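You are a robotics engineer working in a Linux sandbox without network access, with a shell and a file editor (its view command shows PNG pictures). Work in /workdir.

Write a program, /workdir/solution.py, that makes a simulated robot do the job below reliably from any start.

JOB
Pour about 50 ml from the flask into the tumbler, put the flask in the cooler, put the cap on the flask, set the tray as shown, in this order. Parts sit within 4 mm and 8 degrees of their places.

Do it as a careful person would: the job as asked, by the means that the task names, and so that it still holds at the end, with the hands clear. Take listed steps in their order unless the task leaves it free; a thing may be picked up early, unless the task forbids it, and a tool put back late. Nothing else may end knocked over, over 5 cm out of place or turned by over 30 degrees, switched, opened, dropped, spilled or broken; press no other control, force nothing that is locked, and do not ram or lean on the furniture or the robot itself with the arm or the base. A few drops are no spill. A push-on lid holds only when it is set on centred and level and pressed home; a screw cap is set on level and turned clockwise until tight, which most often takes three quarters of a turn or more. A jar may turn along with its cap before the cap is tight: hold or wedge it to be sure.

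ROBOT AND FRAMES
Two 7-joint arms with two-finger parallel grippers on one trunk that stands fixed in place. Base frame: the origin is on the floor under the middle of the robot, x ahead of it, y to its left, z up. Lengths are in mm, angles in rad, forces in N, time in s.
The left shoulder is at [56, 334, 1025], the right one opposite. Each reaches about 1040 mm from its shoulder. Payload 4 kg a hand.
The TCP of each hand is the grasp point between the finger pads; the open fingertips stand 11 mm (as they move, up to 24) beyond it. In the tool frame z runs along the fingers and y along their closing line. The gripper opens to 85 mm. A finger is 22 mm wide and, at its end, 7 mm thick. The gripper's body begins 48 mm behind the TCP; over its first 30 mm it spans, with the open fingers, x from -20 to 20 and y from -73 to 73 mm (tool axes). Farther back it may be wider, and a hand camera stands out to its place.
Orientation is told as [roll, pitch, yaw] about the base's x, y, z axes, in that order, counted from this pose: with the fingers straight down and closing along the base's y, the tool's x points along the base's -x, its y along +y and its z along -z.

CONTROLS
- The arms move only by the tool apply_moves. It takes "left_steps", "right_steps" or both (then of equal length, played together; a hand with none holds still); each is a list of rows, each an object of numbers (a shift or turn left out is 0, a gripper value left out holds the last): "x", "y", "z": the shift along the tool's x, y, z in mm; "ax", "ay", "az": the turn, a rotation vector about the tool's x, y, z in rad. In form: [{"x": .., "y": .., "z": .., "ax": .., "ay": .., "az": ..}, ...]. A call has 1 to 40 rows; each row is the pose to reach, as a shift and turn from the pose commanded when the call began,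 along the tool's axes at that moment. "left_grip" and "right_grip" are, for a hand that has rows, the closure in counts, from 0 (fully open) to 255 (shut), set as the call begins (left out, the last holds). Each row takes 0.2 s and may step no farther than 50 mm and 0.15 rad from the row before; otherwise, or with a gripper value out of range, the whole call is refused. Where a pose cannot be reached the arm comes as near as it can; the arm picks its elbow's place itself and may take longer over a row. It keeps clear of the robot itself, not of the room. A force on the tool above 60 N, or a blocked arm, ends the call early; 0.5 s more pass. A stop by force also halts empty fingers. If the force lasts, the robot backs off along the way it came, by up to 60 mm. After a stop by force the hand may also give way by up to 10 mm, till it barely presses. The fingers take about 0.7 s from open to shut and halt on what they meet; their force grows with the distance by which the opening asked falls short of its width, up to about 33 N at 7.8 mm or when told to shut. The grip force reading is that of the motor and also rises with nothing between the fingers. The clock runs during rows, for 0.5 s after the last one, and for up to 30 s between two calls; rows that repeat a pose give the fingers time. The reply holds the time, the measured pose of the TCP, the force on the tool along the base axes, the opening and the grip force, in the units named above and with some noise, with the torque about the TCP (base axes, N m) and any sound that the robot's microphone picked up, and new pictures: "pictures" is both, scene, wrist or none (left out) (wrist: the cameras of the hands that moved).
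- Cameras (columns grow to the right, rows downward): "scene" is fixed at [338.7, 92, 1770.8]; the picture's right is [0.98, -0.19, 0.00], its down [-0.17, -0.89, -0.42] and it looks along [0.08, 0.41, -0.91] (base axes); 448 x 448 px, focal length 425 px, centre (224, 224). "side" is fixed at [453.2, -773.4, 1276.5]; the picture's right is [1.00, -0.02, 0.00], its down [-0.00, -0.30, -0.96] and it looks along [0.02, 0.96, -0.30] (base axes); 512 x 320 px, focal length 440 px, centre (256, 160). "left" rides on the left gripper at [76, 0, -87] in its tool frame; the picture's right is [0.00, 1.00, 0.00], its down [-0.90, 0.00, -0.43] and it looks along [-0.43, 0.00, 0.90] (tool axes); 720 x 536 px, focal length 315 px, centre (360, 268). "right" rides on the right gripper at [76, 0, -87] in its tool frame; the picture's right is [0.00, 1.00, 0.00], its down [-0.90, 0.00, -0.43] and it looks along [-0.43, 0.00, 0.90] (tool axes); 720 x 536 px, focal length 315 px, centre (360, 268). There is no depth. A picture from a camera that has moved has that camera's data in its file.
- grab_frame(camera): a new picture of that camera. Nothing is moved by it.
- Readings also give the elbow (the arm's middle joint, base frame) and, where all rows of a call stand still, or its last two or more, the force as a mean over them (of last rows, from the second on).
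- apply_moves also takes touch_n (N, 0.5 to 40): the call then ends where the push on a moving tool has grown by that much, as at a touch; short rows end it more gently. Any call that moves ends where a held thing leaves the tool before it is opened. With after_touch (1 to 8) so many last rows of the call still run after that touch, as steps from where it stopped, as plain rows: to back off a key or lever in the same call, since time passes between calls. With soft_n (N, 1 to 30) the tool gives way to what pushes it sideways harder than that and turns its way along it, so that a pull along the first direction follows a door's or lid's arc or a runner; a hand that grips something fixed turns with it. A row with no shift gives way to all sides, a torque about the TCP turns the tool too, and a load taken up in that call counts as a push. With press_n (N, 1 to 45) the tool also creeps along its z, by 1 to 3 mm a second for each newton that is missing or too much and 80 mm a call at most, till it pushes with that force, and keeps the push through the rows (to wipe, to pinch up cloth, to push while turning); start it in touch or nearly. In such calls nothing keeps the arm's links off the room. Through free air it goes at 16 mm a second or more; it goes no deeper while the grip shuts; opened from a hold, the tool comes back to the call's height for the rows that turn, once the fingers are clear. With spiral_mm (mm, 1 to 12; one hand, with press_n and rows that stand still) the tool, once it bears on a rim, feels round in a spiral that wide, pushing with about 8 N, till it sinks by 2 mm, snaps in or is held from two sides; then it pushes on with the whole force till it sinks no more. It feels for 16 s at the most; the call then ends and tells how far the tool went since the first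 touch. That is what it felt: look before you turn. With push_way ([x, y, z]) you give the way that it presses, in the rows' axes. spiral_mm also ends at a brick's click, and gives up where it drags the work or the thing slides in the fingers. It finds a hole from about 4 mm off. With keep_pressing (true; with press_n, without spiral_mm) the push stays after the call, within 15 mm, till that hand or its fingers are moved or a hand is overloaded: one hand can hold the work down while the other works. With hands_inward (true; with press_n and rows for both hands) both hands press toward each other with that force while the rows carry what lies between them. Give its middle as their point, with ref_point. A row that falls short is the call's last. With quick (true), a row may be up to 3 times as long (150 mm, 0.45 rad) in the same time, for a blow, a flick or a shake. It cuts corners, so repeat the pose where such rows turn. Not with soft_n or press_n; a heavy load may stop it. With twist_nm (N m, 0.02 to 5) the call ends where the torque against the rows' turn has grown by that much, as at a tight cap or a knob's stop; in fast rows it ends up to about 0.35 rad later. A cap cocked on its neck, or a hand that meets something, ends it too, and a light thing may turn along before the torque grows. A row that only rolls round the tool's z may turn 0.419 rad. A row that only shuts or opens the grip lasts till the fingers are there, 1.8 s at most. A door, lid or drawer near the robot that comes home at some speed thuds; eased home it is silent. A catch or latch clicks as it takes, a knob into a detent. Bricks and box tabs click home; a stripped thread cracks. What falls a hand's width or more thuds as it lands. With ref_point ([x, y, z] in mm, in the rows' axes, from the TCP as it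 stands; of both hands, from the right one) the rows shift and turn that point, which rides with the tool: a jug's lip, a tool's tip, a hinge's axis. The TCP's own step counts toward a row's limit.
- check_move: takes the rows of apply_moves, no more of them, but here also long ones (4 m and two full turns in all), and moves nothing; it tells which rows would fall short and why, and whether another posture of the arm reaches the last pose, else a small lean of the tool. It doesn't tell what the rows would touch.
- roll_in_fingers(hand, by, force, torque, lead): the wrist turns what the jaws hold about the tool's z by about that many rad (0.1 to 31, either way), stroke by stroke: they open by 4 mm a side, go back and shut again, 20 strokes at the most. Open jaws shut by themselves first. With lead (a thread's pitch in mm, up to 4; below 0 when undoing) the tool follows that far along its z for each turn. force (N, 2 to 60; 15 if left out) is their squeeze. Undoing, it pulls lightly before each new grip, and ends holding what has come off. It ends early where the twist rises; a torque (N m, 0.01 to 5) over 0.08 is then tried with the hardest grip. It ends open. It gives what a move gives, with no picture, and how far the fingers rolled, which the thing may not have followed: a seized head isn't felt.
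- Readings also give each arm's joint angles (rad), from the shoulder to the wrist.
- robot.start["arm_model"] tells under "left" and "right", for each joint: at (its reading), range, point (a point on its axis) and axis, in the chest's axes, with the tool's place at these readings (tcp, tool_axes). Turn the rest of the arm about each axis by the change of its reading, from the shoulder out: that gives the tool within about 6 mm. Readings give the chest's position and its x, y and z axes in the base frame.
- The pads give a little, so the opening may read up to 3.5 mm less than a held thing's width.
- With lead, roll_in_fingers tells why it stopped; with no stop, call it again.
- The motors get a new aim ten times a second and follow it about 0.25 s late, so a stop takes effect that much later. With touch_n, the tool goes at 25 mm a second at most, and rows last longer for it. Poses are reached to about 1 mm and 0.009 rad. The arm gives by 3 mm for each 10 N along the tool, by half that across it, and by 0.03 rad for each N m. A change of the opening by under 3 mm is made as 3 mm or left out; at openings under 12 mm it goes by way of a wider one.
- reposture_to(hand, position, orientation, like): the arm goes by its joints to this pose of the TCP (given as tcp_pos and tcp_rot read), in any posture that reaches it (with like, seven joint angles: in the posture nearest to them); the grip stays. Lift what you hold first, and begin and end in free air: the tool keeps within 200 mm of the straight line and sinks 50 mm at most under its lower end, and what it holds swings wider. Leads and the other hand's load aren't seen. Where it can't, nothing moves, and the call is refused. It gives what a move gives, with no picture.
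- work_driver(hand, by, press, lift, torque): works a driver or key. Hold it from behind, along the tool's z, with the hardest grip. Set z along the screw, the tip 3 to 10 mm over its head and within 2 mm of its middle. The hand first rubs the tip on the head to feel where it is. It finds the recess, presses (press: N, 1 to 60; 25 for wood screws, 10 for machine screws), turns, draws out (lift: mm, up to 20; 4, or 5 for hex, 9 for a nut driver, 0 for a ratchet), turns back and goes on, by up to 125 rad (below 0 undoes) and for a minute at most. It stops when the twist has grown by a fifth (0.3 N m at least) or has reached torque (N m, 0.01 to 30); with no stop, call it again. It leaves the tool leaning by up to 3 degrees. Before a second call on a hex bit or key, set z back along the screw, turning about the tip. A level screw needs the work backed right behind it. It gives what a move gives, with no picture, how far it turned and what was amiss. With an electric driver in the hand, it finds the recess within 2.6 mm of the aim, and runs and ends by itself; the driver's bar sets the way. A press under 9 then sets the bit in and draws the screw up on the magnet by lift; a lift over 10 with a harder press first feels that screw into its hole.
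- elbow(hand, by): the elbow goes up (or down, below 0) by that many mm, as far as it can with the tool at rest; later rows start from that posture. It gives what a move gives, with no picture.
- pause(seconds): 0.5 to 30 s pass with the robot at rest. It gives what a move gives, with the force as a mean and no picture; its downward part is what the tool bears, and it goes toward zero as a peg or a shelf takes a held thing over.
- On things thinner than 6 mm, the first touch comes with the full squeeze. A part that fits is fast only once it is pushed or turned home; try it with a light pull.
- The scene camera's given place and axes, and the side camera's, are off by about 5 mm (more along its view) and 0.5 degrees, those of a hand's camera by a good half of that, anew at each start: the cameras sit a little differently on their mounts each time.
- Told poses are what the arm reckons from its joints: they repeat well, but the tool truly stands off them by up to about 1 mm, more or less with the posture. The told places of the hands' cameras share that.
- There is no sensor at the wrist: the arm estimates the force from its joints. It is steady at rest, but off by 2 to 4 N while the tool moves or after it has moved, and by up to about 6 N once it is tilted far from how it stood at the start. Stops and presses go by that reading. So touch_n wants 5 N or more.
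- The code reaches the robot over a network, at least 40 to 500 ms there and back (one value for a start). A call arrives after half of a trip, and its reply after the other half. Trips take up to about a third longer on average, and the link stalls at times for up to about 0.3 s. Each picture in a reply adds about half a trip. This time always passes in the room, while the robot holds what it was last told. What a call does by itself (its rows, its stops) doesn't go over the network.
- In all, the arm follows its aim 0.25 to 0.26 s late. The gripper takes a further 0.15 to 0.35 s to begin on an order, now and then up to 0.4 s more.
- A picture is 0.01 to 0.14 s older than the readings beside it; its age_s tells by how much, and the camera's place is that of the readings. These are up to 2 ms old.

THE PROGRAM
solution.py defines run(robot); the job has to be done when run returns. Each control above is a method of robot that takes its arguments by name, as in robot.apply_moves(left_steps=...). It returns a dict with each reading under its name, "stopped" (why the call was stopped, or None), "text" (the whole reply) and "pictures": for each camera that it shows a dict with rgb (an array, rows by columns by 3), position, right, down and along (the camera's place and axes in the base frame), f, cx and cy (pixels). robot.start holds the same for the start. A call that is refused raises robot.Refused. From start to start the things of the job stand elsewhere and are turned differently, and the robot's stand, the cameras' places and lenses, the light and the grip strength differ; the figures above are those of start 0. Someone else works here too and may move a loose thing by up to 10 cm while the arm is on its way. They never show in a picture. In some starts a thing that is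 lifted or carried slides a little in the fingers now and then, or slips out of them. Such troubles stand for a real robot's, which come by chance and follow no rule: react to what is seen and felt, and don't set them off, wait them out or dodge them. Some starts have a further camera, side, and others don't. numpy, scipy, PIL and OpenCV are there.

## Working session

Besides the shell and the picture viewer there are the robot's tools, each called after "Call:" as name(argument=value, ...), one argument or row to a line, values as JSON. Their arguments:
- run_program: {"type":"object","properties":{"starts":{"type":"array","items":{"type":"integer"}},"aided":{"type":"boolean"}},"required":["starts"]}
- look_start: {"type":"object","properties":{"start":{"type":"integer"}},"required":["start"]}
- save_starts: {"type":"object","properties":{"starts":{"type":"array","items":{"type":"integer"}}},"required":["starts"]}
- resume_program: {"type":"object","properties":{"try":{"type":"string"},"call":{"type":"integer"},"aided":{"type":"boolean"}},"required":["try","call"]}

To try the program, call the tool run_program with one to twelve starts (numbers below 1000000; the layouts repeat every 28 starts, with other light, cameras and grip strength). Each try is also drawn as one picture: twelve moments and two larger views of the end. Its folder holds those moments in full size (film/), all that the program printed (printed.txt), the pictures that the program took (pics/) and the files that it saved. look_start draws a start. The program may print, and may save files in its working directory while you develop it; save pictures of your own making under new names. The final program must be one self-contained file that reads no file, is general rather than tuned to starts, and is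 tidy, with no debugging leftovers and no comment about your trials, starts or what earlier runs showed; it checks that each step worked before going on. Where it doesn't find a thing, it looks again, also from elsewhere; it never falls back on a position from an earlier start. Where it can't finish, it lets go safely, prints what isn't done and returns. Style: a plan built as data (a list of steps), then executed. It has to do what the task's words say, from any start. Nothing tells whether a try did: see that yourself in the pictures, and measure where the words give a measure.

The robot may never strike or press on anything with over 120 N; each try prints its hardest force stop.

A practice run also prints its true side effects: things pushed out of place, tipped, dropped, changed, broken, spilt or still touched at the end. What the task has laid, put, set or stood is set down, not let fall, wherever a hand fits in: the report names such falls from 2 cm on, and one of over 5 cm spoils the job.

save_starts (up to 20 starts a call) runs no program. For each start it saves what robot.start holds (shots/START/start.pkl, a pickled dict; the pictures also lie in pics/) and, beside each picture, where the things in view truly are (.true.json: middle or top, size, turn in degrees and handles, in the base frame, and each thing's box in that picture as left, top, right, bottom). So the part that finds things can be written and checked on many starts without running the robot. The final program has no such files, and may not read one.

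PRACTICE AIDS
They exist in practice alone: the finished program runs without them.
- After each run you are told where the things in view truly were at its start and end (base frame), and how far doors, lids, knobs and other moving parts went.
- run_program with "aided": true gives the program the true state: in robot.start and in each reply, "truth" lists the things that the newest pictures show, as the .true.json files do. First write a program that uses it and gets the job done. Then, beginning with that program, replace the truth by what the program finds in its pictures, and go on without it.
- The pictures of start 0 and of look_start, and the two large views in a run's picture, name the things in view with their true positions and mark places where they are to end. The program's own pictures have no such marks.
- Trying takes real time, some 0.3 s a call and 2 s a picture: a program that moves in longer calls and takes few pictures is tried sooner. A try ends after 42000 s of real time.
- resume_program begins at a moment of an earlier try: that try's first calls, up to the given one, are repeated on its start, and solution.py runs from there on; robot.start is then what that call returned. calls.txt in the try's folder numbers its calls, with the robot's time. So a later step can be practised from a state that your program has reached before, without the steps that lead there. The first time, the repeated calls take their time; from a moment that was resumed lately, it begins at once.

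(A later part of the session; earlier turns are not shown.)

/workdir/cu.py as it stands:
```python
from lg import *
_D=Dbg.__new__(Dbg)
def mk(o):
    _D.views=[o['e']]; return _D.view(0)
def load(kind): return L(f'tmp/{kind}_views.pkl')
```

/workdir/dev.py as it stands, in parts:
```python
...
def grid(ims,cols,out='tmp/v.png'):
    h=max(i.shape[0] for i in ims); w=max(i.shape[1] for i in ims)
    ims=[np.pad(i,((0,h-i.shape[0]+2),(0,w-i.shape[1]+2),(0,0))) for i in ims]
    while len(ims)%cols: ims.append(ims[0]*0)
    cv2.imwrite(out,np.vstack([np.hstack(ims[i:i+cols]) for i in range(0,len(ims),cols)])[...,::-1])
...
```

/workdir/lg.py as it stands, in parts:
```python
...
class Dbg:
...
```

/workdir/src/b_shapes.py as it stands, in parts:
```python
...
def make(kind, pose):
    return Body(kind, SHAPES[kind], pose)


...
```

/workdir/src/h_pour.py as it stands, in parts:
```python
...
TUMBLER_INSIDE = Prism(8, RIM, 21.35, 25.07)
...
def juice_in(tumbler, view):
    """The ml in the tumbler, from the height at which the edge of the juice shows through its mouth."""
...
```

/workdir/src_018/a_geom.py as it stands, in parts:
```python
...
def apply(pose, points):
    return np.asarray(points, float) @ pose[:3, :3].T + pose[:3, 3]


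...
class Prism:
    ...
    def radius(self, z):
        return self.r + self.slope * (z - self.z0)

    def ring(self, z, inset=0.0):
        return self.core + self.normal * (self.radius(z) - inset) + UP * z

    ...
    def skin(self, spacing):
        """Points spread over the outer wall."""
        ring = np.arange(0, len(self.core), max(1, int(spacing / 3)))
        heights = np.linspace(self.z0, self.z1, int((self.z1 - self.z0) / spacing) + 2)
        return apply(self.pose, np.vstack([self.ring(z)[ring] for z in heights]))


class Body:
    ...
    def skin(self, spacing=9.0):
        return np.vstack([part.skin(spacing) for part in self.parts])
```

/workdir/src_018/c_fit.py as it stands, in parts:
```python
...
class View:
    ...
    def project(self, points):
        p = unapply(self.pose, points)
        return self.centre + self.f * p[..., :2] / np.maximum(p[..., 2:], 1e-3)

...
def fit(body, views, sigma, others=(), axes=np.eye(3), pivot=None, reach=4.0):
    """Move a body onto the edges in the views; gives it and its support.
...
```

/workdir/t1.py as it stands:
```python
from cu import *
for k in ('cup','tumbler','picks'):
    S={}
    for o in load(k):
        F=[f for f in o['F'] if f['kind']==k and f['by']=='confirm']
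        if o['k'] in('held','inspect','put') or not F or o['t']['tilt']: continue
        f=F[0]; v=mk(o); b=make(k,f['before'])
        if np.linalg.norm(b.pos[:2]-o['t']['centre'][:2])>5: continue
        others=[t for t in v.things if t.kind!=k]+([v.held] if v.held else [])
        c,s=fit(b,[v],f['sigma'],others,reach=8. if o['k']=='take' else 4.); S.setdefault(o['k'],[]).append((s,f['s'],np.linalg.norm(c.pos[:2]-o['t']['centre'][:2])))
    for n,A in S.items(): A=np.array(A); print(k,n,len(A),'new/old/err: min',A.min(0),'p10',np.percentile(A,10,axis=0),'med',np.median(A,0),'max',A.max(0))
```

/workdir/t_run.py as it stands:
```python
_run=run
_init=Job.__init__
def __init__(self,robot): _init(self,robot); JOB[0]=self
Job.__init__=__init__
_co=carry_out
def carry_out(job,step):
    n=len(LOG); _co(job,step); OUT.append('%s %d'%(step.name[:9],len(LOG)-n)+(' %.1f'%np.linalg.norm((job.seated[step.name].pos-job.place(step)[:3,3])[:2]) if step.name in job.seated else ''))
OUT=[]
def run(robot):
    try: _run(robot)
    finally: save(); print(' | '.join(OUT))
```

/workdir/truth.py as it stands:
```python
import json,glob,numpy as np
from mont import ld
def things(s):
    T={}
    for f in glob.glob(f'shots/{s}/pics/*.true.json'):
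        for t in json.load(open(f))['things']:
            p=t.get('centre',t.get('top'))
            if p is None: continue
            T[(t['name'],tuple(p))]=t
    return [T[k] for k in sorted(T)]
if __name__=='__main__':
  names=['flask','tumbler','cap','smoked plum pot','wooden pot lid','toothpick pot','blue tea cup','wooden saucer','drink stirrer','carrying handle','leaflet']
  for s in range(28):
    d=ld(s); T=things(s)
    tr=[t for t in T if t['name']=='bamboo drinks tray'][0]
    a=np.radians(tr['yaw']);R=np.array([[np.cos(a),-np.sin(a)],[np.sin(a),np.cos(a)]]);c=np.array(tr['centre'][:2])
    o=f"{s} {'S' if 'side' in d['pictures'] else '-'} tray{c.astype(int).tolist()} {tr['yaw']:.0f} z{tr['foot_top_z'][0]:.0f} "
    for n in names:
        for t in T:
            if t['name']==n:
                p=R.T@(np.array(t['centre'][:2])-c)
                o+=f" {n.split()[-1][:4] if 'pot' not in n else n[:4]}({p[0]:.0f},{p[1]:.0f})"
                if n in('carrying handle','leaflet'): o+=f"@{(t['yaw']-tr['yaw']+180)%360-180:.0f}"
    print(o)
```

```bash
cd /workdir && cat src/h_pour.py src/e_motion.py
```

```text
# ---------------------------------------------------------------- pouring

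LIP = np.array([12.5, 0.0, 138.0])
RIM = 68.0
FLASK_INSIDE = [Prism(3, 90, 7.5, half=(16, 16)), Prism(90, 116, 25, 12.5), Prism(116, 138, 12.5)]
TUMBLER_INSIDE = Prism(8, RIM, 21.35, 25.07)
LOOKING = 0.25
AWKWARD = 1.6
TILTS = (LOOKING, 0.55, 0.9, 1.1, 1.3, 1.5, 1.68)


@functools.cache
def flask_cells():
    """Points that fill the flask, one for each 8 cubic millimetres."""
    grid = np.mgrid[-23.5:24:1, -23:24:2, 4:138:4].reshape(3, -1).T
    return grid[np.min([part.distance(grid) for part in FLASK_INSIDE], axis=0) <= 0]


def brimming_tilt(ml):
    """The tilt at which that much juice reaches the flask's lip."""
    tilts = np.linspace(1.8, 0.9, 46)
    kept = [((LIP - flask_cells()) @ (-np.sin(tilt), 0, np.cos(tilt)) > 0).sum() * 0.008 for tilt in tilts]
    return np.interp(ml, kept, tilts)


def head_for(ml):
    """How many ml must stand above the lip for that many to run over it, as over a weir, in one dip."""
    return 7.8 + (ml + np.sqrt(ml ** 2 + 110 * ml)) / 2


def juice_in(tumbler, view):
    """The ml in the tumbler, from the height at which the edge of the juice shows through its mouth."""
    levels = np.arange(TUMBLER_INSIDE.z0, 54, 0.25)
    dark = np.clip((view.camera.grey - view.tones) @ (1, -1, 0), 0, 1.1).astype(np.float32)
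    contrast = []
    for level in levels:
        rings = apply(tumbler.pose, [TUMBLER_INSIDE.ring(level, inset) for inset in (1.2, 0.5, -0.5, -1.2)])
        edge = rings.mean(0)
        mouth = edge + (view.eye - edge) * (RIM - level) / (view.eye[2] - edge[:, 2:])
        seen = np.linalg.norm((mouth - tumbler.pos)[:, :2], axis=1) < 23
        change = (0.5, 0.5, -0.5, -0.5) @ view.sample(dark, view.project(rings))
        contrast.append(change[seen].sum() / (seen.sum() + 4))
    level = levels[np.argmax(contrast)]
    area = np.pi * TUMBLER_INSIDE.radius((level + levels[0]) / 2) ** 2
    return area * (level - levels[0]) / 1000 if max(contrast) > 0.2 else 0.0


def pouring_pose(held, tumbler, heading, floor, tilt):
    """The hand's pose that tilts the flask toward the tumbler.

    Near upright the flask is high and well back, where the camera looks into the tumbler. Then its lip
    comes over the tumbler, as low as it can while its foot stays `floor` above the table.
    """
    floor = np.interp(tilt, (LOOKING, 1.1), (85, floor))
    height = max(RIM + 9, floor + LIP[2] * np.cos(tilt) + (25 - LIP[0]) * np.sin(tilt))
    back = np.interp(tilt, (LOOKING, 0.9), (95, 5))
    lip = upright(*tumbler.pos, heading) @ frame((-back, 0, height), (0, tilt, 0))
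    return lip @ frame(-LIP) @ inverse(held.pose)


class Job(Handler):
    """The handling, and the pouring."""

    def plan_pouring(self, arm, held, spot, *without):
        """The cost of the best way to pour into the tumbler at that pose, and the hand's poses at TILTS."""
        tumbler = make("tumbler", spot)
        options = [[pouring_pose(held, tumbler, heading, floor, tilt) for tilt in TILTS]
                   for heading in np.arange(24) * np.pi / 12 for floor in (22, 45)]
        return self.cheapest(arm, options, arm.bulk(50, held), self.obstacles(self.nearest("tumbler"), *without) + [tumbler],
                             tumbler.pos[None] + UP * RIM)

    def take_flask(self, step):
        """Pick up the flask; before that, stand the tumbler elsewhere if there is no good way to pour where it is."""
        def later_cost(flask, arm, held, most=np.inf):
            pouring = self.plan_pouring(arm, held, self.nearest("tumbler").pose, flask)[0]
            return self.plan_seating(arm, held, step.then, flask)[0] + pouring if pouring < most else np.inf

        flask, tumbler = self.nearest("flask"), self.nearest("tumbler")
        if not self.plan_grasp(flask, functools.partial(later_cost, flask, most=AWKWARD)):
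            arm = self.arm_for(flask.pos)
            _, width, poses = next(grasps(flask))
            held = gripped(flask, poses[0], width)
            _, spot = min([(0.0, tumbler.pose), *self.free_spots(tumbler)],
                          key=lambda option: option[0] + self.plan_pouring(arm, held, option[1], flask)[0])
            if spot is not tumbler.pose:
                self.set_aside("tumbler", spot)
        self.juice = self.gauge_flask()
        return self.take("flask", later_cost)

    def gauge_flask(self):
        """Measure from two sides how high the juice stands in the flask; gives its ml."""
        for _ in range(3):
            flask = self.nearest("flask")
            arm = self.arm_for(flask.pos)
            own = np.arctan2(*(flask.pos - arm.shoulder)[1::-1])
            views = [self.look(flask.pos + UP * 60, 250, own + turn, [arm], 1.0) for turn in (0.9, -0.9)]
            juice, backing = max((fit(make("juice", raised(flask.pose, self.level + more)), views, (5, 5, 8, 0, 0, 0.08),
                                      self.things(flask), reach=10.0) for more in (0, -16, 16)), key=lambda found: found[1])
            print('level', self.level, juice.pos - flask.pos, backing)
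            if backing > 0.35:
                self.level = juice.pos[2] - TABLE
                self.loose[self.loose.index(flask)] = filled_flask(raised(juice.pose, -self.level), self.level)
                return 2.16 * (self.level - FLASK_INSIDE[0].z0)
            self.find_again(flask)
        raise Trouble("the juice in the flask is not to be seen")

    def aim_flask(self, arm):
        """Bring the flask to where the tumbler is seen; gives the hand's pose for each tilt, and the ml in the tumbler."""
        for _ in range(4):
            tumbler = self.nearest("tumbler")
            planned, poses = tumbler.pose, self.plan_pouring(arm, arm.held, tumbler.pose)[1]
            if poses is None:
                raise Trouble("there is no room to pour")
            self.go(arm, poses[0], then=poses[1:])
            view = self.watch(arm)
            if not self.confirm(tumbler, [view], 8.0, 0.45):
                break
            if gap(planned, tumbler.pose) < 5:
                floor = round(apply(poses[3] @ arm.held.pose, (25, 0, 0))[2] - TABLE)
                heading = heading_of(poses[0] @ arm.held.pose @ frame(rot=(np.pi, 0, 0)))
                return functools.partial(pouring_pose, arm.held, tumbler, heading, floor), juice_in(tumbler, view)
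        raise Trouble("the tumbler is not seen where it was")

    def dip(self, arm, pose_at, brimming, steepest):
        """Tilt the flask past the brim, hold it for two seconds, and raise it briskly."""
        ready = min(1.3, brimming - 0.1)
        reply = arm.follow([[pose_at(tilt) for tilt in np.linspace(LOOKING, ready, 14)[1:]]], 15.0, 0.06)
        if not reply["stopped"] and stride(arm.pose, pose_at(ready), 4, 0.03) < 1:
            tilts = [*np.linspace(ready, steepest, 11)[1:], *[steepest] * 10, *np.linspace(steepest, 1.0, 10)[1:]]
            arm.play([pose_at(tilt) for tilt in tilts])
            ready = 1.0
        self.check_hold(arm)
        arm.follow([[pose_at(tilt) for tilt in np.linspace(ready, LOOKING, 10)[1:]]], 15.0, 0.06)

    def pour(self, step):
        """Pour in dips, the first a little short of what is wanted, and measure the tumbler after each."""
        arm = self.holder() or self.take_flask(step)
        pose_at, poured = self.aim_flask(arm)
        for _ in range(5):
            print('poured %.1f of %.1f' % (poured, self.juice))
            if poured > 0.93 * step.ml:
                break
            kept = self.juice - head_for(step.ml - poured if poured else 0.85 * step.ml)
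            self.dip(arm, pose_at, brimming_tilt(self.juice), brimming_tilt(kept))
            before, (pose_at, poured) = poured, self.aim_flask(arm)
            gone = max(0.0, poured - before)
            self.juice = min(self.juice + 20, kept + head_for(gone)) - gone
        if poured < 0.86 * step.ml:
            raise Trouble(f"only {poured:.0f} ml have gone in")
        print(f"The tumbler holds about {poured:.0f} ml.")


# ---------------------------------------------------------------- moving the arms

UPPER_ARM, FOREARM = 421.0, 314.0
NEAREST, FARTHEST, STEEPEST = 285.0, 712.0, 0.22
CAMERA = np.array([76.0, 0.0, -87.0])
GAZE = np.array([-0.24, 0.0, 0.97])
LEVELS = (0, 60, 100, 130, 160, 200, 240, 290, 340, 400)
SLANTS = [UP] + [np.array([np.cos(a) * run, np.sin(a) * run, 1]) for run in (0.2, 0.6) for a in np.arange(8) * np.pi / 4]
WIDE = 10


class Trouble(Exception):
    """A step cannot go on as it was planned."""


class NoWay(Trouble):
    """A move was ruled out before it began; the step may be planned another way."""


def hand_pose(pos, heading, lean, roll=0.0):
    """Camera side toward `heading`, fingers leaning that way by `lean` and sideways by `roll`."""
    return frame(pos, Rotation.from_euler("ZYX", [heading, -lean, np.pi + roll]).as_matrix())


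def heading_of(pose):
    return np.arctan2(pose[1, 0] + pose[0, 1], pose[0, 0] - pose[1, 1])


def reach_band(height):
    """Least and greatest level distance of the wrist from the shoulder; the upper arm never stands upright."""
    over_elbow = height - UPPER_ARM * np.cos(STEEPEST)
    past_elbow, near, far = np.sqrt(np.maximum(
        np.square([FOREARM, NEAREST, FARTHEST]) - np.square([over_elbow, height, height]), 0))
    return max(UPPER_ARM * np.sin(STEEPEST) + past_elbow, near), far


def blend(a, b, t, turn=None):
    """The pose part way from a to b, turning about the vertical by `turn` in all."""
    turn = wrap(heading_of(b) - heading_of(a)) if turn is None else turn
    rest = rotvec_of(a.T @ frame(rot=-UP * turn) @ b)
    rot = frame(rot=UP * turn * t) @ frame(rot=a[:3, :3]) @ frame(rot=rest * t)
    return frame(a[:3, 3] + (b[:3, 3] - a[:3, 3]) * t, rot[:3, :3])


def stride(a, b, step, swing):
    """How many rows it takes from a to b."""
    return max(gap(a, b) / step, np.linalg.norm(rotvec_of(a.T @ b)) / swing)


def paced(poses, step, swing, ease=0):
    """Evenly timed poses along a chain of poses, easing in and out over `ease` rows."""
    lengths = np.r_[0, np.cumsum([stride(a, b, step, swing) + 1e-6 for a, b in zip(poses, poses[1:])])]
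    for count in itertools.count(max(1, int(np.ceil(lengths[-1])))):
        speed = np.minimum(1, np.minimum(np.arange(1, count + 1), np.arange(count, 0, -1)) / (ease + 1))
        if speed.sum() >= lengths[-1]:
            break
    out = []
    for s in np.cumsum(speed) / speed.sum() * lengths[-1]:
        i = min(np.searchsorted(lengths, s) - 1, len(poses) - 2)
        out.append(blend(poses[i], poses[i + 1], (s - lengths[i]) / (lengths[i + 1] - lengths[i])))
    return out


def clearance(poses, points, bodies, cap=15.0, table=True):
    """The least distance, up to cap, of points carried through the poses from the bodies and the table."""
    cloud = np.vstack([apply(pose, points) for pose in poses])
    least = min(cap, cloud[:, 2].min() - TABLE) if table else cap
    for body in bodies:
        least = min(least, body.distance(cloud, cap).min())
    return least


def crowding(poses, points, bodies):
    """A cost for each part of the bodies that the points come near; infinite if they all but touch."""
    cloud = np.vstack([apply(pose, points) for pose in poses])
    cost = 0.0
    for body in bodies:
        local = unapply(body.pose, cloud)
        for part in body.parts:
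            near = local[((local - part.middle) ** 2).sum(1) < (part.reach + 12) ** 2]
            least = part.distance(near).min(initial=12)
            if least < 1:
                return np.inf
            cost += 1.5 * (1 - least / 12) ** 2
    return cost


class Arm:
    """One arm: what it can reach, and its moves, grip and camera."""

    def __init__(self, robot, state, name):
        self.robot, self.state, self.name = robot, state, name
        self.model = model = {key: np.array(value, float) for key, value in robot.start["arm_model"][name].items()}
        self.shoulder = model["point"][1] + robot.start["chest position"]
        self.length = np.linalg.norm(model["tcp"] - model["point"][5])
        self.home_joints = np.r_[0.5 * np.sign(self.shoulder[1] * model["axis"][0, 2]), 0.33, 0, 1.2, 0, 1.61, 0]
        self.home = self.pose_at(self.home_joints)
        self.aim = self.pose
        self.camera = Camera()
        self.held = self.taken = self.doubt = None
        self.shunned = []

    @property
    def pose(self):
        return tool_pose(self.state, self.name)

    @property
    def opening(self):
        return self.state[self.name + "_grip_width"]

    @property
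    def joints(self):
        return np.array(self.state[self.name + "_joint angles"])

    @property
    def flipped(self):
        return self.joints[5] < 0 or abs(self.joints[4]) > 2.4

    @property
    def wound(self):
        """Whether the joints have left the posture that the reckoning of reach counts on."""
        return self.flipped or self.joints[1] < 0 or abs(self.joints[2]) > 1.6

    def pose_at(self, joints):
        pose = frame(self.model["tcp"], self.model["tool_axes"].T)
        for point, axis, change in reversed(list(zip(self.model["point"], self.model["axis"], joints - self.model["at"]))):
            pose = turned(pose, axis * change, point)
        return shifted(pose, self.shoulder - self.model["point"][1])

    def wrist(self, pose):
        return pose[:3, 3] - self.length * pose[:3, 2] - self.shoulder

    def bearing(self, pose):
        wrist = self.wrist(pose)
        return np.arctan2(wrist[1], wrist[0])

    def elbow(self, pose):
        """The elbow's highest place for a pose, from the shoulder."""
        wrist = self.wrist(pose)
        d = np.linalg.norm(wrist)
        cosine = np.clip((UPPER_ARM ** 2 + d ** 2 - FOREARM ** 2) / (2 * UPPER_ARM * d), -1, 1)
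        return UPPER_ARM * (wrist / d * cosine + unit(UP - wrist * wrist[2] / d ** 2) * np.sqrt(1 - cosine ** 2))

    def twist(self, pose):
        """The heading counted from the arm's own direction: about what the wrist joints have to turn."""
        return wrap(heading_of(pose) - self.bearing(pose))

    def strain(self, pose):
        """0 for a pose well within reach, 1 near a limit, 3 in the small reserve beyond it, and else infinite."""
        wrist = self.wrist(pose)
        flat = np.linalg.norm(wrist[:2])
        low, high = reach_band(wrist[2])
        if not low - 8 <= flat <= high + 8 or any(stride(pose, other, 15, 0.3) < 1 for other in self.shunned):
            return np.inf
        bend = np.arccos(np.clip(unit(wrist - self.elbow(pose)) @ pose[:3, 2], -1, 1))
        twist, bearing = abs(self.twist(pose)), abs(self.bearing(pose))
        excess = max(bend - 2.0, twist - 2.85, bearing - 2.3)
        if excess > 0 or not low <= flat <= high:
            return 3.0 if excess < 0.04 else np.inf
        return max(0, 1 - (high - flat) / 60, 0.6 - (flat - low) / 80, (bend - 1.55) / 0.4, 0.7 - 1.5 * bend,
                   (twist - 1.3) / 1.1, (bearing - 1.6) / 0.6)

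    def within_reach(self, pose):
        """The pose, moved level toward or away from the shoulder as far as the reach asks."""
        wrist = self.wrist(pose)
        flat = np.linalg.norm(wrist[:2])
        low, high = reach_band(wrist[2])
        return shifted(pose, [*(wrist[:2] / flat * (np.clip(flat, low + 1, high - 1) - flat)), 0])

    def bulk(self, opening=None, held=None):
        points = hand_skin(round(self.opening if opening is None else opening))
        return points if held is None else np.vstack([points, apply(held.pose, held.skin())])

    def shaft(self, pose, height, points, bodies, berth):
        """A clear chain of poses from this one up to that height, upright if it can be and else slanted; or None."""
        rise = max(0.0, height - pose[2, 3])
        need = min(berth, clearance([pose], points, bodies) - 1)
        for slant in SLANTS if rise > 0.5 and berth < WIDE else SLANTS[:1]:
            bend = shifted(pose, slant * min(rise, 80))
            chain = [pose] + [self.within_reach(way) for way in paced([pose, bend, raised(bend, rise - min(rise, 80))], 12, 1)]
            if all(clearance(chain[::every], points, bodies) >= need for every in (5, 1)):
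                return chain
        return None

    def routes(self, goal, points, bodies, via):
        """Yield the lowest clear ways to the goal, straight or bent toward `via`; those with a wide berth come first.

        A way is a list of legs (up, across, down), each a chain of poses.
        """
        start = self.aim
        natural = self.bearing(goal) - self.bearing(start) + self.twist(goal) - self.twist(start)
        turns = [natural] + [natural - np.sign(natural) * 2 * np.pi] * int(self.wound)
        need = (20 if self.held else 12) if stride(start, goal, 10, 0.1) > 1 else clearance([start, goal], points, bodies) - 1
        for turn, berth, detour in itertools.product(turns, (WIDE, 3), (0.0, 1.0)):
            for level in LEVELS:
                up, down = (self.shaft(pose, max(TABLE + level, goal[2, 3]), points, bodies, berth) for pose in (start, goal))
                if up is None or down is None:
                    continue
                count = int(max(abs(turn) / 0.25, stride(up[-1], down[-1], 30, 0.25), 6 * detour)) + 1
                across = [blend(up[-1], down[-1], t, turn) for t in np.linspace(0, 1, count + 1)]
                pull = detour * np.array([*(via - across[count // 2][:3, 3])[:2], 0])
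                across = [shifted(pose, pull * np.sin(np.pi * i / count)) for i, pose in enumerate(across)]
                across = across[:1] + [self.within_reach(pose) for pose in paced(across, 12, 0.08)]
                if all(clearance(across[::every], points, bodies, need + 1) >= need for every in (5, 1)):
                    yield [leg[1:] for leg in (up, across, down[::-1]) if stride(leg[0], leg[len(leg) // 2], 1, 0.01) > 0.5]
                    break

    def call(self, control, **arguments):
        try:
            reply = getattr(self.robot, control)(**arguments)
        except self.robot.Refused as refusal:
            raise Trouble(f"{control} was refused: {refusal}") from refusal
        self.state.update({key: value for key, value in reply.items() if key in self.state})
        self.state["sounds"] += str(reply.get("heard") or "")
        return reply

    def rows(self, poses):
        back = inverse(self.aim)
        return [dict(zip(("x", "y", "z", "ax", "ay", "az"), map(float, (*step[:3, 3], *rotvec_of(step)))))
                for step in (back @ pose for pose in poses)]

    def can_follow(self, poses):
        """Ask the robot whether the arm gets through the poses."""
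        reply = self.call("check_move", **{self.name + "_steps": self.rows(poses[::-(len(poses) // 40 + 1)][::-1])})
        return "short" not in reply["text"]

    def play(self, poses, opening=None, **options):
        """One call through the given poses. Rows count from the commanded pose, so that is kept track of."""
        if opening is not None:
            options[self.name + "_grip"] = int(np.clip(round((85.7 - opening) / 0.337), 0, 255))
        reply = self.call("apply_moves", **{self.name + "_steps": self.rows(poses)}, **options)
        plain = not reply["stopped"] and "press_n" not in options and stride(poses[-1], self.pose, 4, 0.02) < 1
        self.aim = blend(poses[-1], self.pose, min(0.8, 0.2 + gap(self.aim, poses[-1]) / 300) if plain else 1.0)
        return reply

    def follow(self, legs, step=45.0, swing=0.13, ease=1, **options):
        """Go through chains of poses, all but halting at the end of each; gives the last reply."""
        poses = [self.aim]
        for leg in legs:
            poses += paced([poses[-1], *leg], step, swing, ease) + leg[-1:]
        poses = poses[1:] or poses
        while True:
            count = sum(1 for _ in itertools.takewhile(
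                lambda pose: np.linalg.norm(rotvec_of(self.aim.T @ pose)) < 2.9, poses[:40]))
            reply = self.play(poses[:count], **options)
            if reply["stopped"] or count == len(poses) or stride(self.aim, poses[count], 50, 0.15) > 1:
                return reply
            poses = poses[count:]

    def move(self, goal, step=20.0, **options):
        """Go straight to the goal; tells whether nothing stopped the hand."""
        return not self.follow([[goal]], step, 0.06, **options)["stopped"]

    def rise(self, height, step=20.0):
        self.move(raised(self.aim, height), step)

    def grip(self, opening):
        self.play([self.aim], opening)

    def way_home(self, step):
        """Postures that lead home, that far apart; a flipped wrist is made straight and spun back on the way."""
        stops = [self.joints, self.home_joints]
        if self.flipped:
            straight = np.r_[self.home_joints[0], 0.1, 0, 2.0, self.joints[4], 0, self.joints[6]]
            stops[1:1] = straight, straight * (1, 1, 1, 1, 0, 0, 0)
        counts = [int(np.abs((b - a) * (1, 1.5, 1, 1, 0.5, 1, 0.3)).max() / step) + 1 for a, b in zip(stops, stops[1:])]
        return np.vstack([np.linspace(a, b, count + 1)[1:] for a, b, count in zip(stops, stops[1:], counts)])

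    def go_home(self):
        for joints in self.way_home(0.9):
            pose = self.pose_at(joints)
            rot = Rotation.from_matrix(pose[:3, :3] @ np.diag([-1.0, 1.0, -1.0])).as_euler("xyz")
            self.call("reposture_to", hand=self.name, position=pose[:3, 3].tolist(), orientation=rot.tolist(),
                      like=joints.tolist())
            self.aim = self.pose

    def lift_elbow(self):
        sunk = self.shoulder[2] + self.elbow(self.pose)[2] - self.state[self.name + "_elbow"][2]
        if sunk > 30:
            self.call("elbow", hand=self.name, by=float(min(sunk, 400)))
            self.aim = blend(self.aim, self.pose, 0.5)

    def view(self):
        picture = self.call("grab_frame", camera=self.name)["pictures"][self.name]
        return View(picture, self.camera, Body("hand", hand_parts(round(self.opening, 1)), self.pose))

    def vantages(self, spot, distance, heading=None, slant=0.2):
        """(cost, pose) for pictures of a spot from about that far, with the camera about that way round."""
        own = np.arctan2(*(spot - self.shoulder)[1::-1])
        out = []
        for turn, lean in itertools.product(np.arange(-6, 7) * 0.3, (0.0, 0.25, 0.5, 0.75, 1.0)):
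            pose = hand_pose((0, 0, 0), own + turn, lean)
            pose = shifted(pose, spot - apply(pose, CAMERA + GAZE * distance))
            near = self.within_reach(pose)
            off = 0.1 * abs(turn) if heading is None else abs(wrap(own + turn - heading))
            awry = (0.4 + slant) * abs(lean - slant)
            out.append((gap(pose, near) / distance * 5 + self.strain(near) + 0.7 * off + awry, near))
        return out
```

```bash
cd /workdir && sed -e 's/^runs=.*/runs=["013_start60","013_start69","012_start52"]; SHAPES["cup"]=[Prism(0, 67.6, 22.6, 27, edges="tbs")]; SHAPES["tumbler"][2].edges=""/' fs.py > t1.py && python t1.py; cat > t2.py <<'E'
from cu import *
for r,k in (("013_start60",'cup'),("013_start69",'cup'),("012_start52",'tumbler')):
    D=Dbg(r); n=next(i for i,e in enumerate(D.views) if len(e['things'])>12)
    print(r,n,[(i,D.log[e['n']]['by'][-5:-2]) for i,e in enumerate(D.views[:n+3])][-5:],[k for k,_ in D.views[n]['things']])
    print([(t['centre']) for e in D.log[:D.views[n]['n']] for t in e['truth'] or () if NAMES.get(t['name'])==k][-1:],[p[:3,3] for kk,p in D.views[n]['things'] if kk in(k,'tray')])
E
python t2.py
```

```text
cup 3 min [0.27 0.   0.82 0.  ] med [ 0.39  0.13 46.64  0.  ] max [ 0.71  0.51 53.31  0.53]
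   013_start60 [0.27, 0.13, 46.64, 0.0]
   013_start69 [0.39, 0.0, 53.31, 0.0]
tumbler 3 min [0.71 0.19 0.39 0.  ] med [0.74 0.78 0.93 0.  ] max [  1.     0.82 154.36   0.97]
   012_start52 [0.71, 0.19, 154.36, 0.97]
picks 3 min [0.36 0.66 0.63 0.  ] med [0.69 0.78 0.7  0.51] max [0.71 0.78 0.89 0.83]
013_start60 10 [(7, ['run', 'survey', 'look']), (8, ['run', 'survey', 'look']), (9, ['run', 'survey', 'look']), (10, ['take_flask', 'gauge_flask', 'look']), (11, ['take_flask', 'gauge_flask', 'look'])] ['tray', 'leaflet', 'block', 'handle', 'stirrer', 'stirrer', 'cup', 'pot', 'cap', 'lid', 'saucer', 'saucer', 'tumbler', 'flask', 'picks']
[[823.0, 258.0, 774.0]] [array([665.01, -54.98, 740.  ]), array([824.2 , 258.  , 739.93])]
013_start69 10 [(7, ['run', 'survey', 'look']), (8, ['run', 'survey', 'look']), (9, ['run', 'survey', 'look']), (10, ['take_flask', 'gauge_flask', 'look']), (11, ['take_flask', 'gauge_flask', 'look'])] ['tray', 'leaflet', 'block', 'handle', 'stirrer', 'stirrer', 'cup', 'pot', 'cap', 'lid', 'saucer', 'saucer', 'tumbler', 'flask', 'picks']
[[650.0, 369.0, 774.0]] [array([632.91, -30.61, 740.  ]), array([649.16, 369.27, 739.91])]
012_start52 7 [(5, ['run', 'survey', 'look']), (6, ['run', 'survey', 'look']), (7, ['survey', 'find', 'look']), (8, ['set_aside', 'fetch', 'take']), (9, ['fetch', 'take', 'close_on'])] ['tray', 'leaflet', 'block', 'handle', 'stirrer', 'stirrer', 'cup', 'pot', 'cap', 'lid', 'saucer', 'saucer', 'tumbler']
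[[398.0, -805.0, 774.0]] [array([ 477.56, -462.37,  740.  ]), array([ 397.59, -805.24,  739.8 ])]
```

```bash
cd /workdir && for r in runs/01[5-9]_*; do echo -n "${r:5} "; grep -h '^poured' $r/printed.txt | sed 's/poured //; s/ of /\//' | tr '\n' ' '; echo; done; ls runs/019_start5; grep -rh -i "ml" runs/019_start5/*.txt | head -5
```

```text
015_start31 0.0/124.5 45.1/82.3 
015_start35 0.0/153.1 51.0/101.3 
015_start5 0.0/148.4 36.8/105.2 45.9/90.4 
015_start52 0.0/105.8 40.1/63.1 47.6/52.0 
015_start60 0.0/130.2 39.3/87.4 51.0/77.1 
015_start69 0.0/129.4 42.6/86.9 43.4/72.8 58.0/69.7 
016_start100 0.0/108.8 39.3/66.0 44.7/52.4 50.6/47.5 
016_start103 0.0/111.4 45.9/69.3 
016_start105 0.0/106.7 40.9/64.1 47.6/53.7 
016_start106 0.0/136.8 41.8/94.2 48.1/84.9 
016_start107 0.0/118.8 45.5/76.6 
016_start109 0.0/110.5 43.8/68.1 45.9/58.3 
016_start110 0.0/112.7 43.8/70.3 50.2/64.3 
016_start111 0.0/132.2 39.3/89.4 46.4/76.9 
016_start92 0.0/131.9 45.9/89.8 
016_start93 0.0/151.8 38.0/108.8 47.2/95.7 
016_start95 0.0/113.6 48.1/71.7 
016_start96 0.0/125.0 51.9/83.3 
017_start0 0.0/123.2 27.9/78.8 46.4/55.9 48.1/49.9 
017_start1 0.0/119.5 51.5/77.9 
017_start3 0.0/133.7 45.1/91.5 47.2/83.8 
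017_start5 0.0/116.3 63.7/72.6 
017_start6 0.0/142.9 43.4/100.4 48.1/92.5 
018_start14 
018_start3 
018_start30 0.0/121.2 42.6/78.7 48.9/70.6 
018_start35 0.0/152.3 46.8/106.9 
018_start37 0.0/156.7 41.3/114.1 45.9/102.9 49.3/98.3 
018_start5 0.0/151.9 
019_start14 0.0/147.1 44.3/104.8 48.5/97.9 
019_start3 0.0/135.6 40.5/92.9 55.8/85.6 
019_start30 0.0/124.3 44.3/82.0 46.8/73.4 
019_start35 0.0/153.0 42.2/110.5 48.1/101.5 
019_start37 0.0/147.9 45.9/105.7 49.3/101.0 
019_start5 0.0/150.1 34.0/106.5 46.8/89.5 
calls.txt
dbg.pkl
film
film.png
pics
printed.txt
solution.py
The tumbler holds about 47 ml.
```

```bash
cd /workdir && cat > t1.py <<'E'
from cu import *
import collections
R=collections.defaultdict(list)
for o in load('tumbler'):
    if o['r'][:3]<'015' or o['k']=='held': continue
    F=[f for f in o['F'] if f['kind']=='tumbler' and f['by']=='confirm']
    if not F or F[0]['s']<.45: continue
    v=mk(o); b,s=fit(make('tumbler',F[0]['after']),[v],(2.5,2.5,.4,0,0,0),[t for t in v.things if t.kind!='tumbler']+([v.held] if v.held else []))
    m=juice_in(b,v)
    if m>0: R[o['r']].append('%s%.0f'%({'watch':'','take':'t','close_on':'c'}.get(o['k'],'i'),m))
for r in R: print(r[:3],r[9:],' '.join(R[r]),end=' | ')
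E
python t1.py
```

```text
015 31 47 | 015 35 52 | 015 5 38 46 | 015 52 42 50 | 015 60 43 52 | 015 69 44 52 58 | 016 100 38 44 50 t49 c48 i50 | 016 103 45 t42 c41 i41 | 016 105 41 48 t48 c46 i48 | 016 106 42 48 t48 c46 i48 | 016 107 45 t45 c43 i45 | 016 109 44 46 t46 c45 i46 | 016 110 43 50 t50 c49 i49 | 016 111 39 47 t46 c43 i45 | 016 92 46 t46 i46 | 016 93 37 47 t44 c43 i44 | 016 95 48 t46 c44 t46 c45 i46 | 016 96 51 t53 c48 i49 | 017 0 27 46 48 t47 c46 i47 | 017 1 51 t49 c48 i49 | 017 3 46 48 t49 c48 i49 | 017 5 64 t61 c59 i61 | 017 6 43 48 t48 c48 i48 | 018 30 43 49 t48 c47 i48 | 018 35 47 t49 c48 i48 | 018 37 41 46 49 t48 c48 i48 | 019 14 44 49 t49 c47 i48 | 019 3 41 56 t56 c54 i55 | 019 30 44 47 t46 c45 i46 | 019 35 43 48 t49 c48 i49 | 019 37 46 49 t48 c46 i48 | 019 5 34 46 t46 c45 i46 | 
```

```bash
cd /workdir && cat > t1.py <<'E'
from cu import *
ims=[]
for o in load('tumbler'):
    if o['r'] not in('015_start69','016_start103','019_start3') or o['k'] not in('watch',): continue
    F=[f for f in o['F'] if f['kind']=='tumbler' and f['by']=='confirm']
    if not F: continue
    v=mk(o); a=make('tumbler',F[0]['after']); b,s=fit(a,[v],(2.5,2.5,.4,0,0,0),[v.held])
    m=juice_in(b,v); m0=juice_in(a,v)
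    if m==0: continue
    print(o['r'],o['i'],a.pos,b.pos,o['t']['centre'],m0,m,F[0]['s'],s)
    px=v.project(apply(b.pose,b.skin())); c=(px.min(0)+px.max(0))/2; s=int((px.max(0)-px.min(0)).max()*1.1)
    im=cv2.getRectSubPix(enh(v.rgb),(s,s),tuple(map(float,c))); k=500/s; im=cv2.resize(im,(500,500),interpolation=cv2.INTER_CUBIC)
    for ml,col in((m0,(255,255,0)),(m,(0,255,0))):
        lv=np.interp(ml,[np.pi*TUMBLER_INSIDE.radius((l+8)/2)**2*(l-8)/1000 for l in range(8,60)],range(8,60))
        for p in v.project(apply(b.pose,TUMBLER_INSIDE.ring(lv)))[::2]: cv2.circle(im,tuple(((p-c)*k+250).round().astype(int).tolist()),1,col,-1)
    ims.append(im[::-1,::-1].copy())
grid(ims,3)
E
python t1.py
```

```text
015_start69 15 [ 533.86 -386.22  740.1 ] [ 533.6  -386.37  739.98] [534.0, -386.0, 774.0] 43.841072999090095 43.841072999090095 0.720103771178934 0.8075711147120254
015_start69 16 [ 533.55 -386.83  740.01] [ 533.77 -387.55  740.01] [534.0, -386.0, 774.0] 50.60867077174042 51.89341573721174 0.6815104736107821 0.7953962972427567
015_start69 17 [ 533.68 -387.44  739.99] [ 533.69 -387.43  739.95] [534.0, -386.0, 774.0] 58.39251226928553 58.39251226928553 0.7227010075449279 0.776947688739935
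016_start103 12 [ 427.43 -330.48  740.  ] [ 427.74 -330.34  739.97] [428.0, -331.0, 774.0] 45.94071834429776 45.09920254475285 0.7114459888062739 0.7713184828669126
019_start3 40 [ 582.04 -297.58  740.05] [ 582.01 -297.36  740.03] [582.0, -298.0, 774.0] 40.51031927954385 40.92473715096432 0.6489473441473622 0.6945925525191541
019_start3 41 [ 582.19 -297.61  740.07] [ 582.26 -297.36  740.06] [582.0, -298.0, 774.0] 55.77776874742335 56.21215837306333 0.6506129001081452 0.680918453919971
```

View /workdir/tmp/v.png

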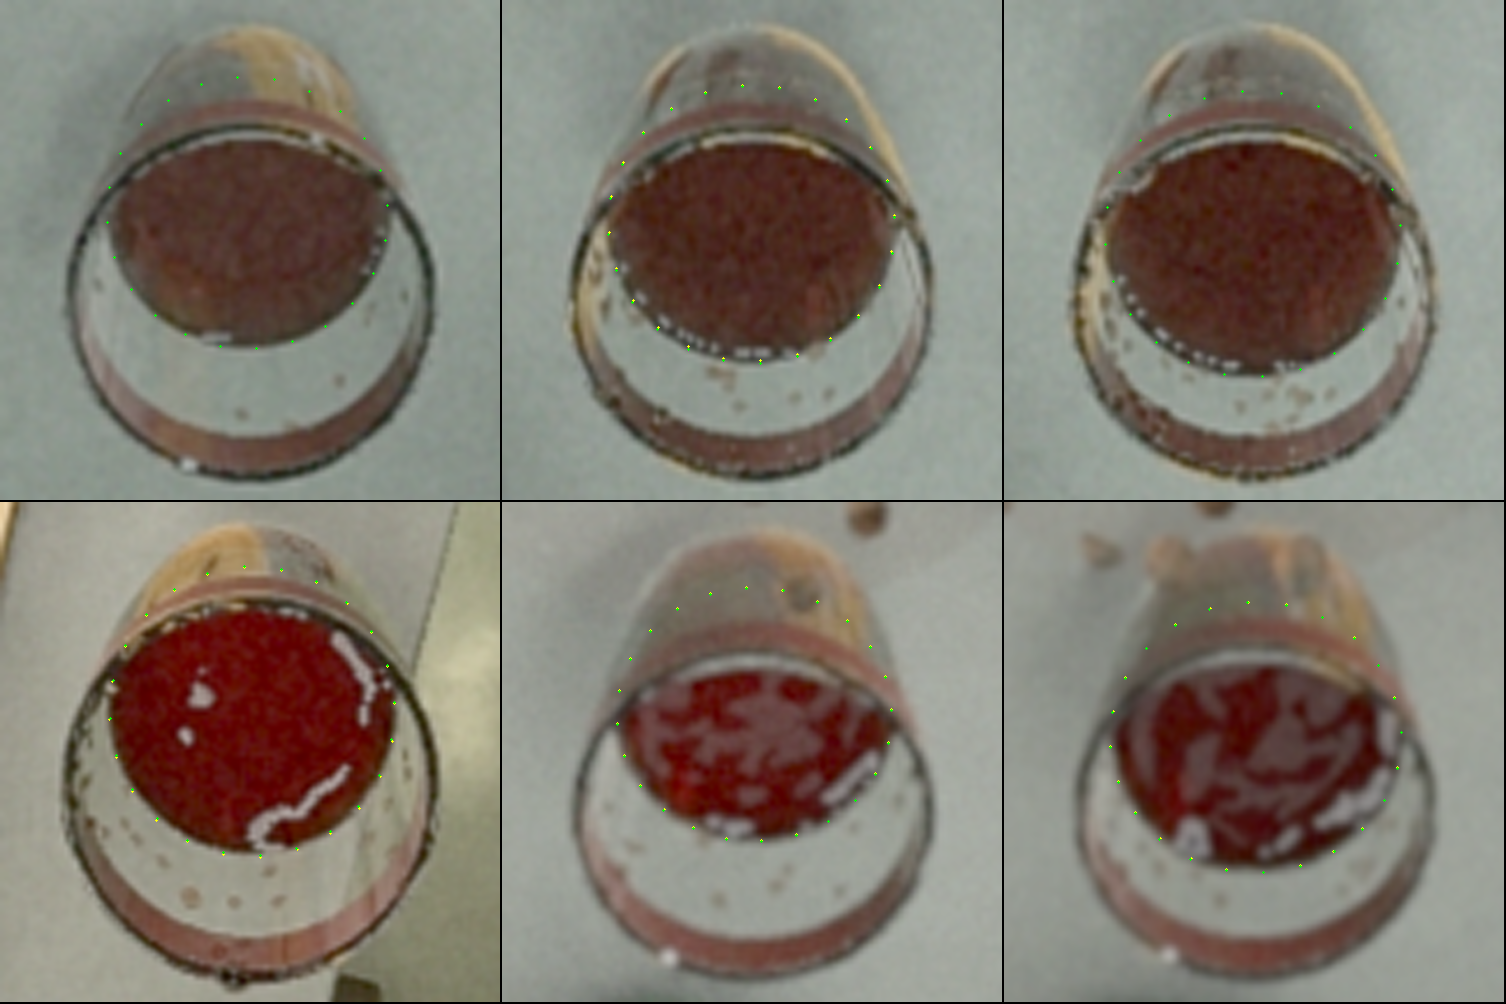

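```bash
cd /workdir && cat t_drop.py; cp -r src src_020; python fake.py 0 3 5 2>&1 | tail -5
```

```text
DROP=('cap','saucer','lid','picks','stirrer','handle')
_follow=Arm.follow; DROPPED=set(); STEP=[None]; RNG=[None]
def follow(self,legs,step=45.,swing=.13,ease=1,**o):
    if self.held and self.held.kind in DROP and traceback.extract_stack()[-2].name=='travel' and STEP[0] not in DROPPED:
        DROPPED.add(STEP[0])
        RNG[0]=RNG[0] or np.random.default_rng(int(abs(self.aim[0,3])*1000))
        poses=[self.aim]
        for leg in legs: poses+=paced([poses[-1],*leg],step,swing,ease)+leg[-1:]
        poses=poses[1:]; k=min(int(RNG[0].integers(1,max(2,len(poses)-5))),30)
        self.play(poses[:k]); self.play(poses[k:k+3],self.opening+9); r=self.play([self.aim]*2,0.)
        return dict(r,stopped='drop %d'%len(LOG))
    return _follow(self,legs,step,swing,ease,**o)
Arm.follow=follow
_co2=carry_out
def carry_out(job,step):
    STEP[0]=step.name
    try: _co2(job,step)
    except Exception as e:
        print('FAILED',step.name,repr(e),len(LOG))
        if not isinstance(e,Trouble): traceback.print_exc(limit=-3)
        job.withdraw()
0 28s 1475rows l37:1.2 l37:0.2 l0:0.3 l0:1.1 l0:1.2 l0:0.0 l0:0.0 l0:0.3 l40:0.0 l11:1.4 l0:0.0 l0:0.0 l17:0.0 
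3 35s 1368rows r53:0.9 r53:0.1 r11:0.3 l11:0.9 l0:1.1 l40:0.1 r0:0.0 r0:0.2 r20:0.0 r11:1.0 l20:0.0 l20:0.0 l21:0.3 
5 33s 1333rows r45:0.9 r45:0.2 r0:0.3 r0:1.1 r0:1.1 l0:0.1 r0:0.0 r0:0.2 r0:0.0 r20:0.7 l0:0.7 l0:0.0 l17:0.3 
```

```bash
cd /workdir && cat src/*.py t_dbg.py t_run.py t_drop.py > solution.py && python -c "import solution"
```

```text
(no output)
```

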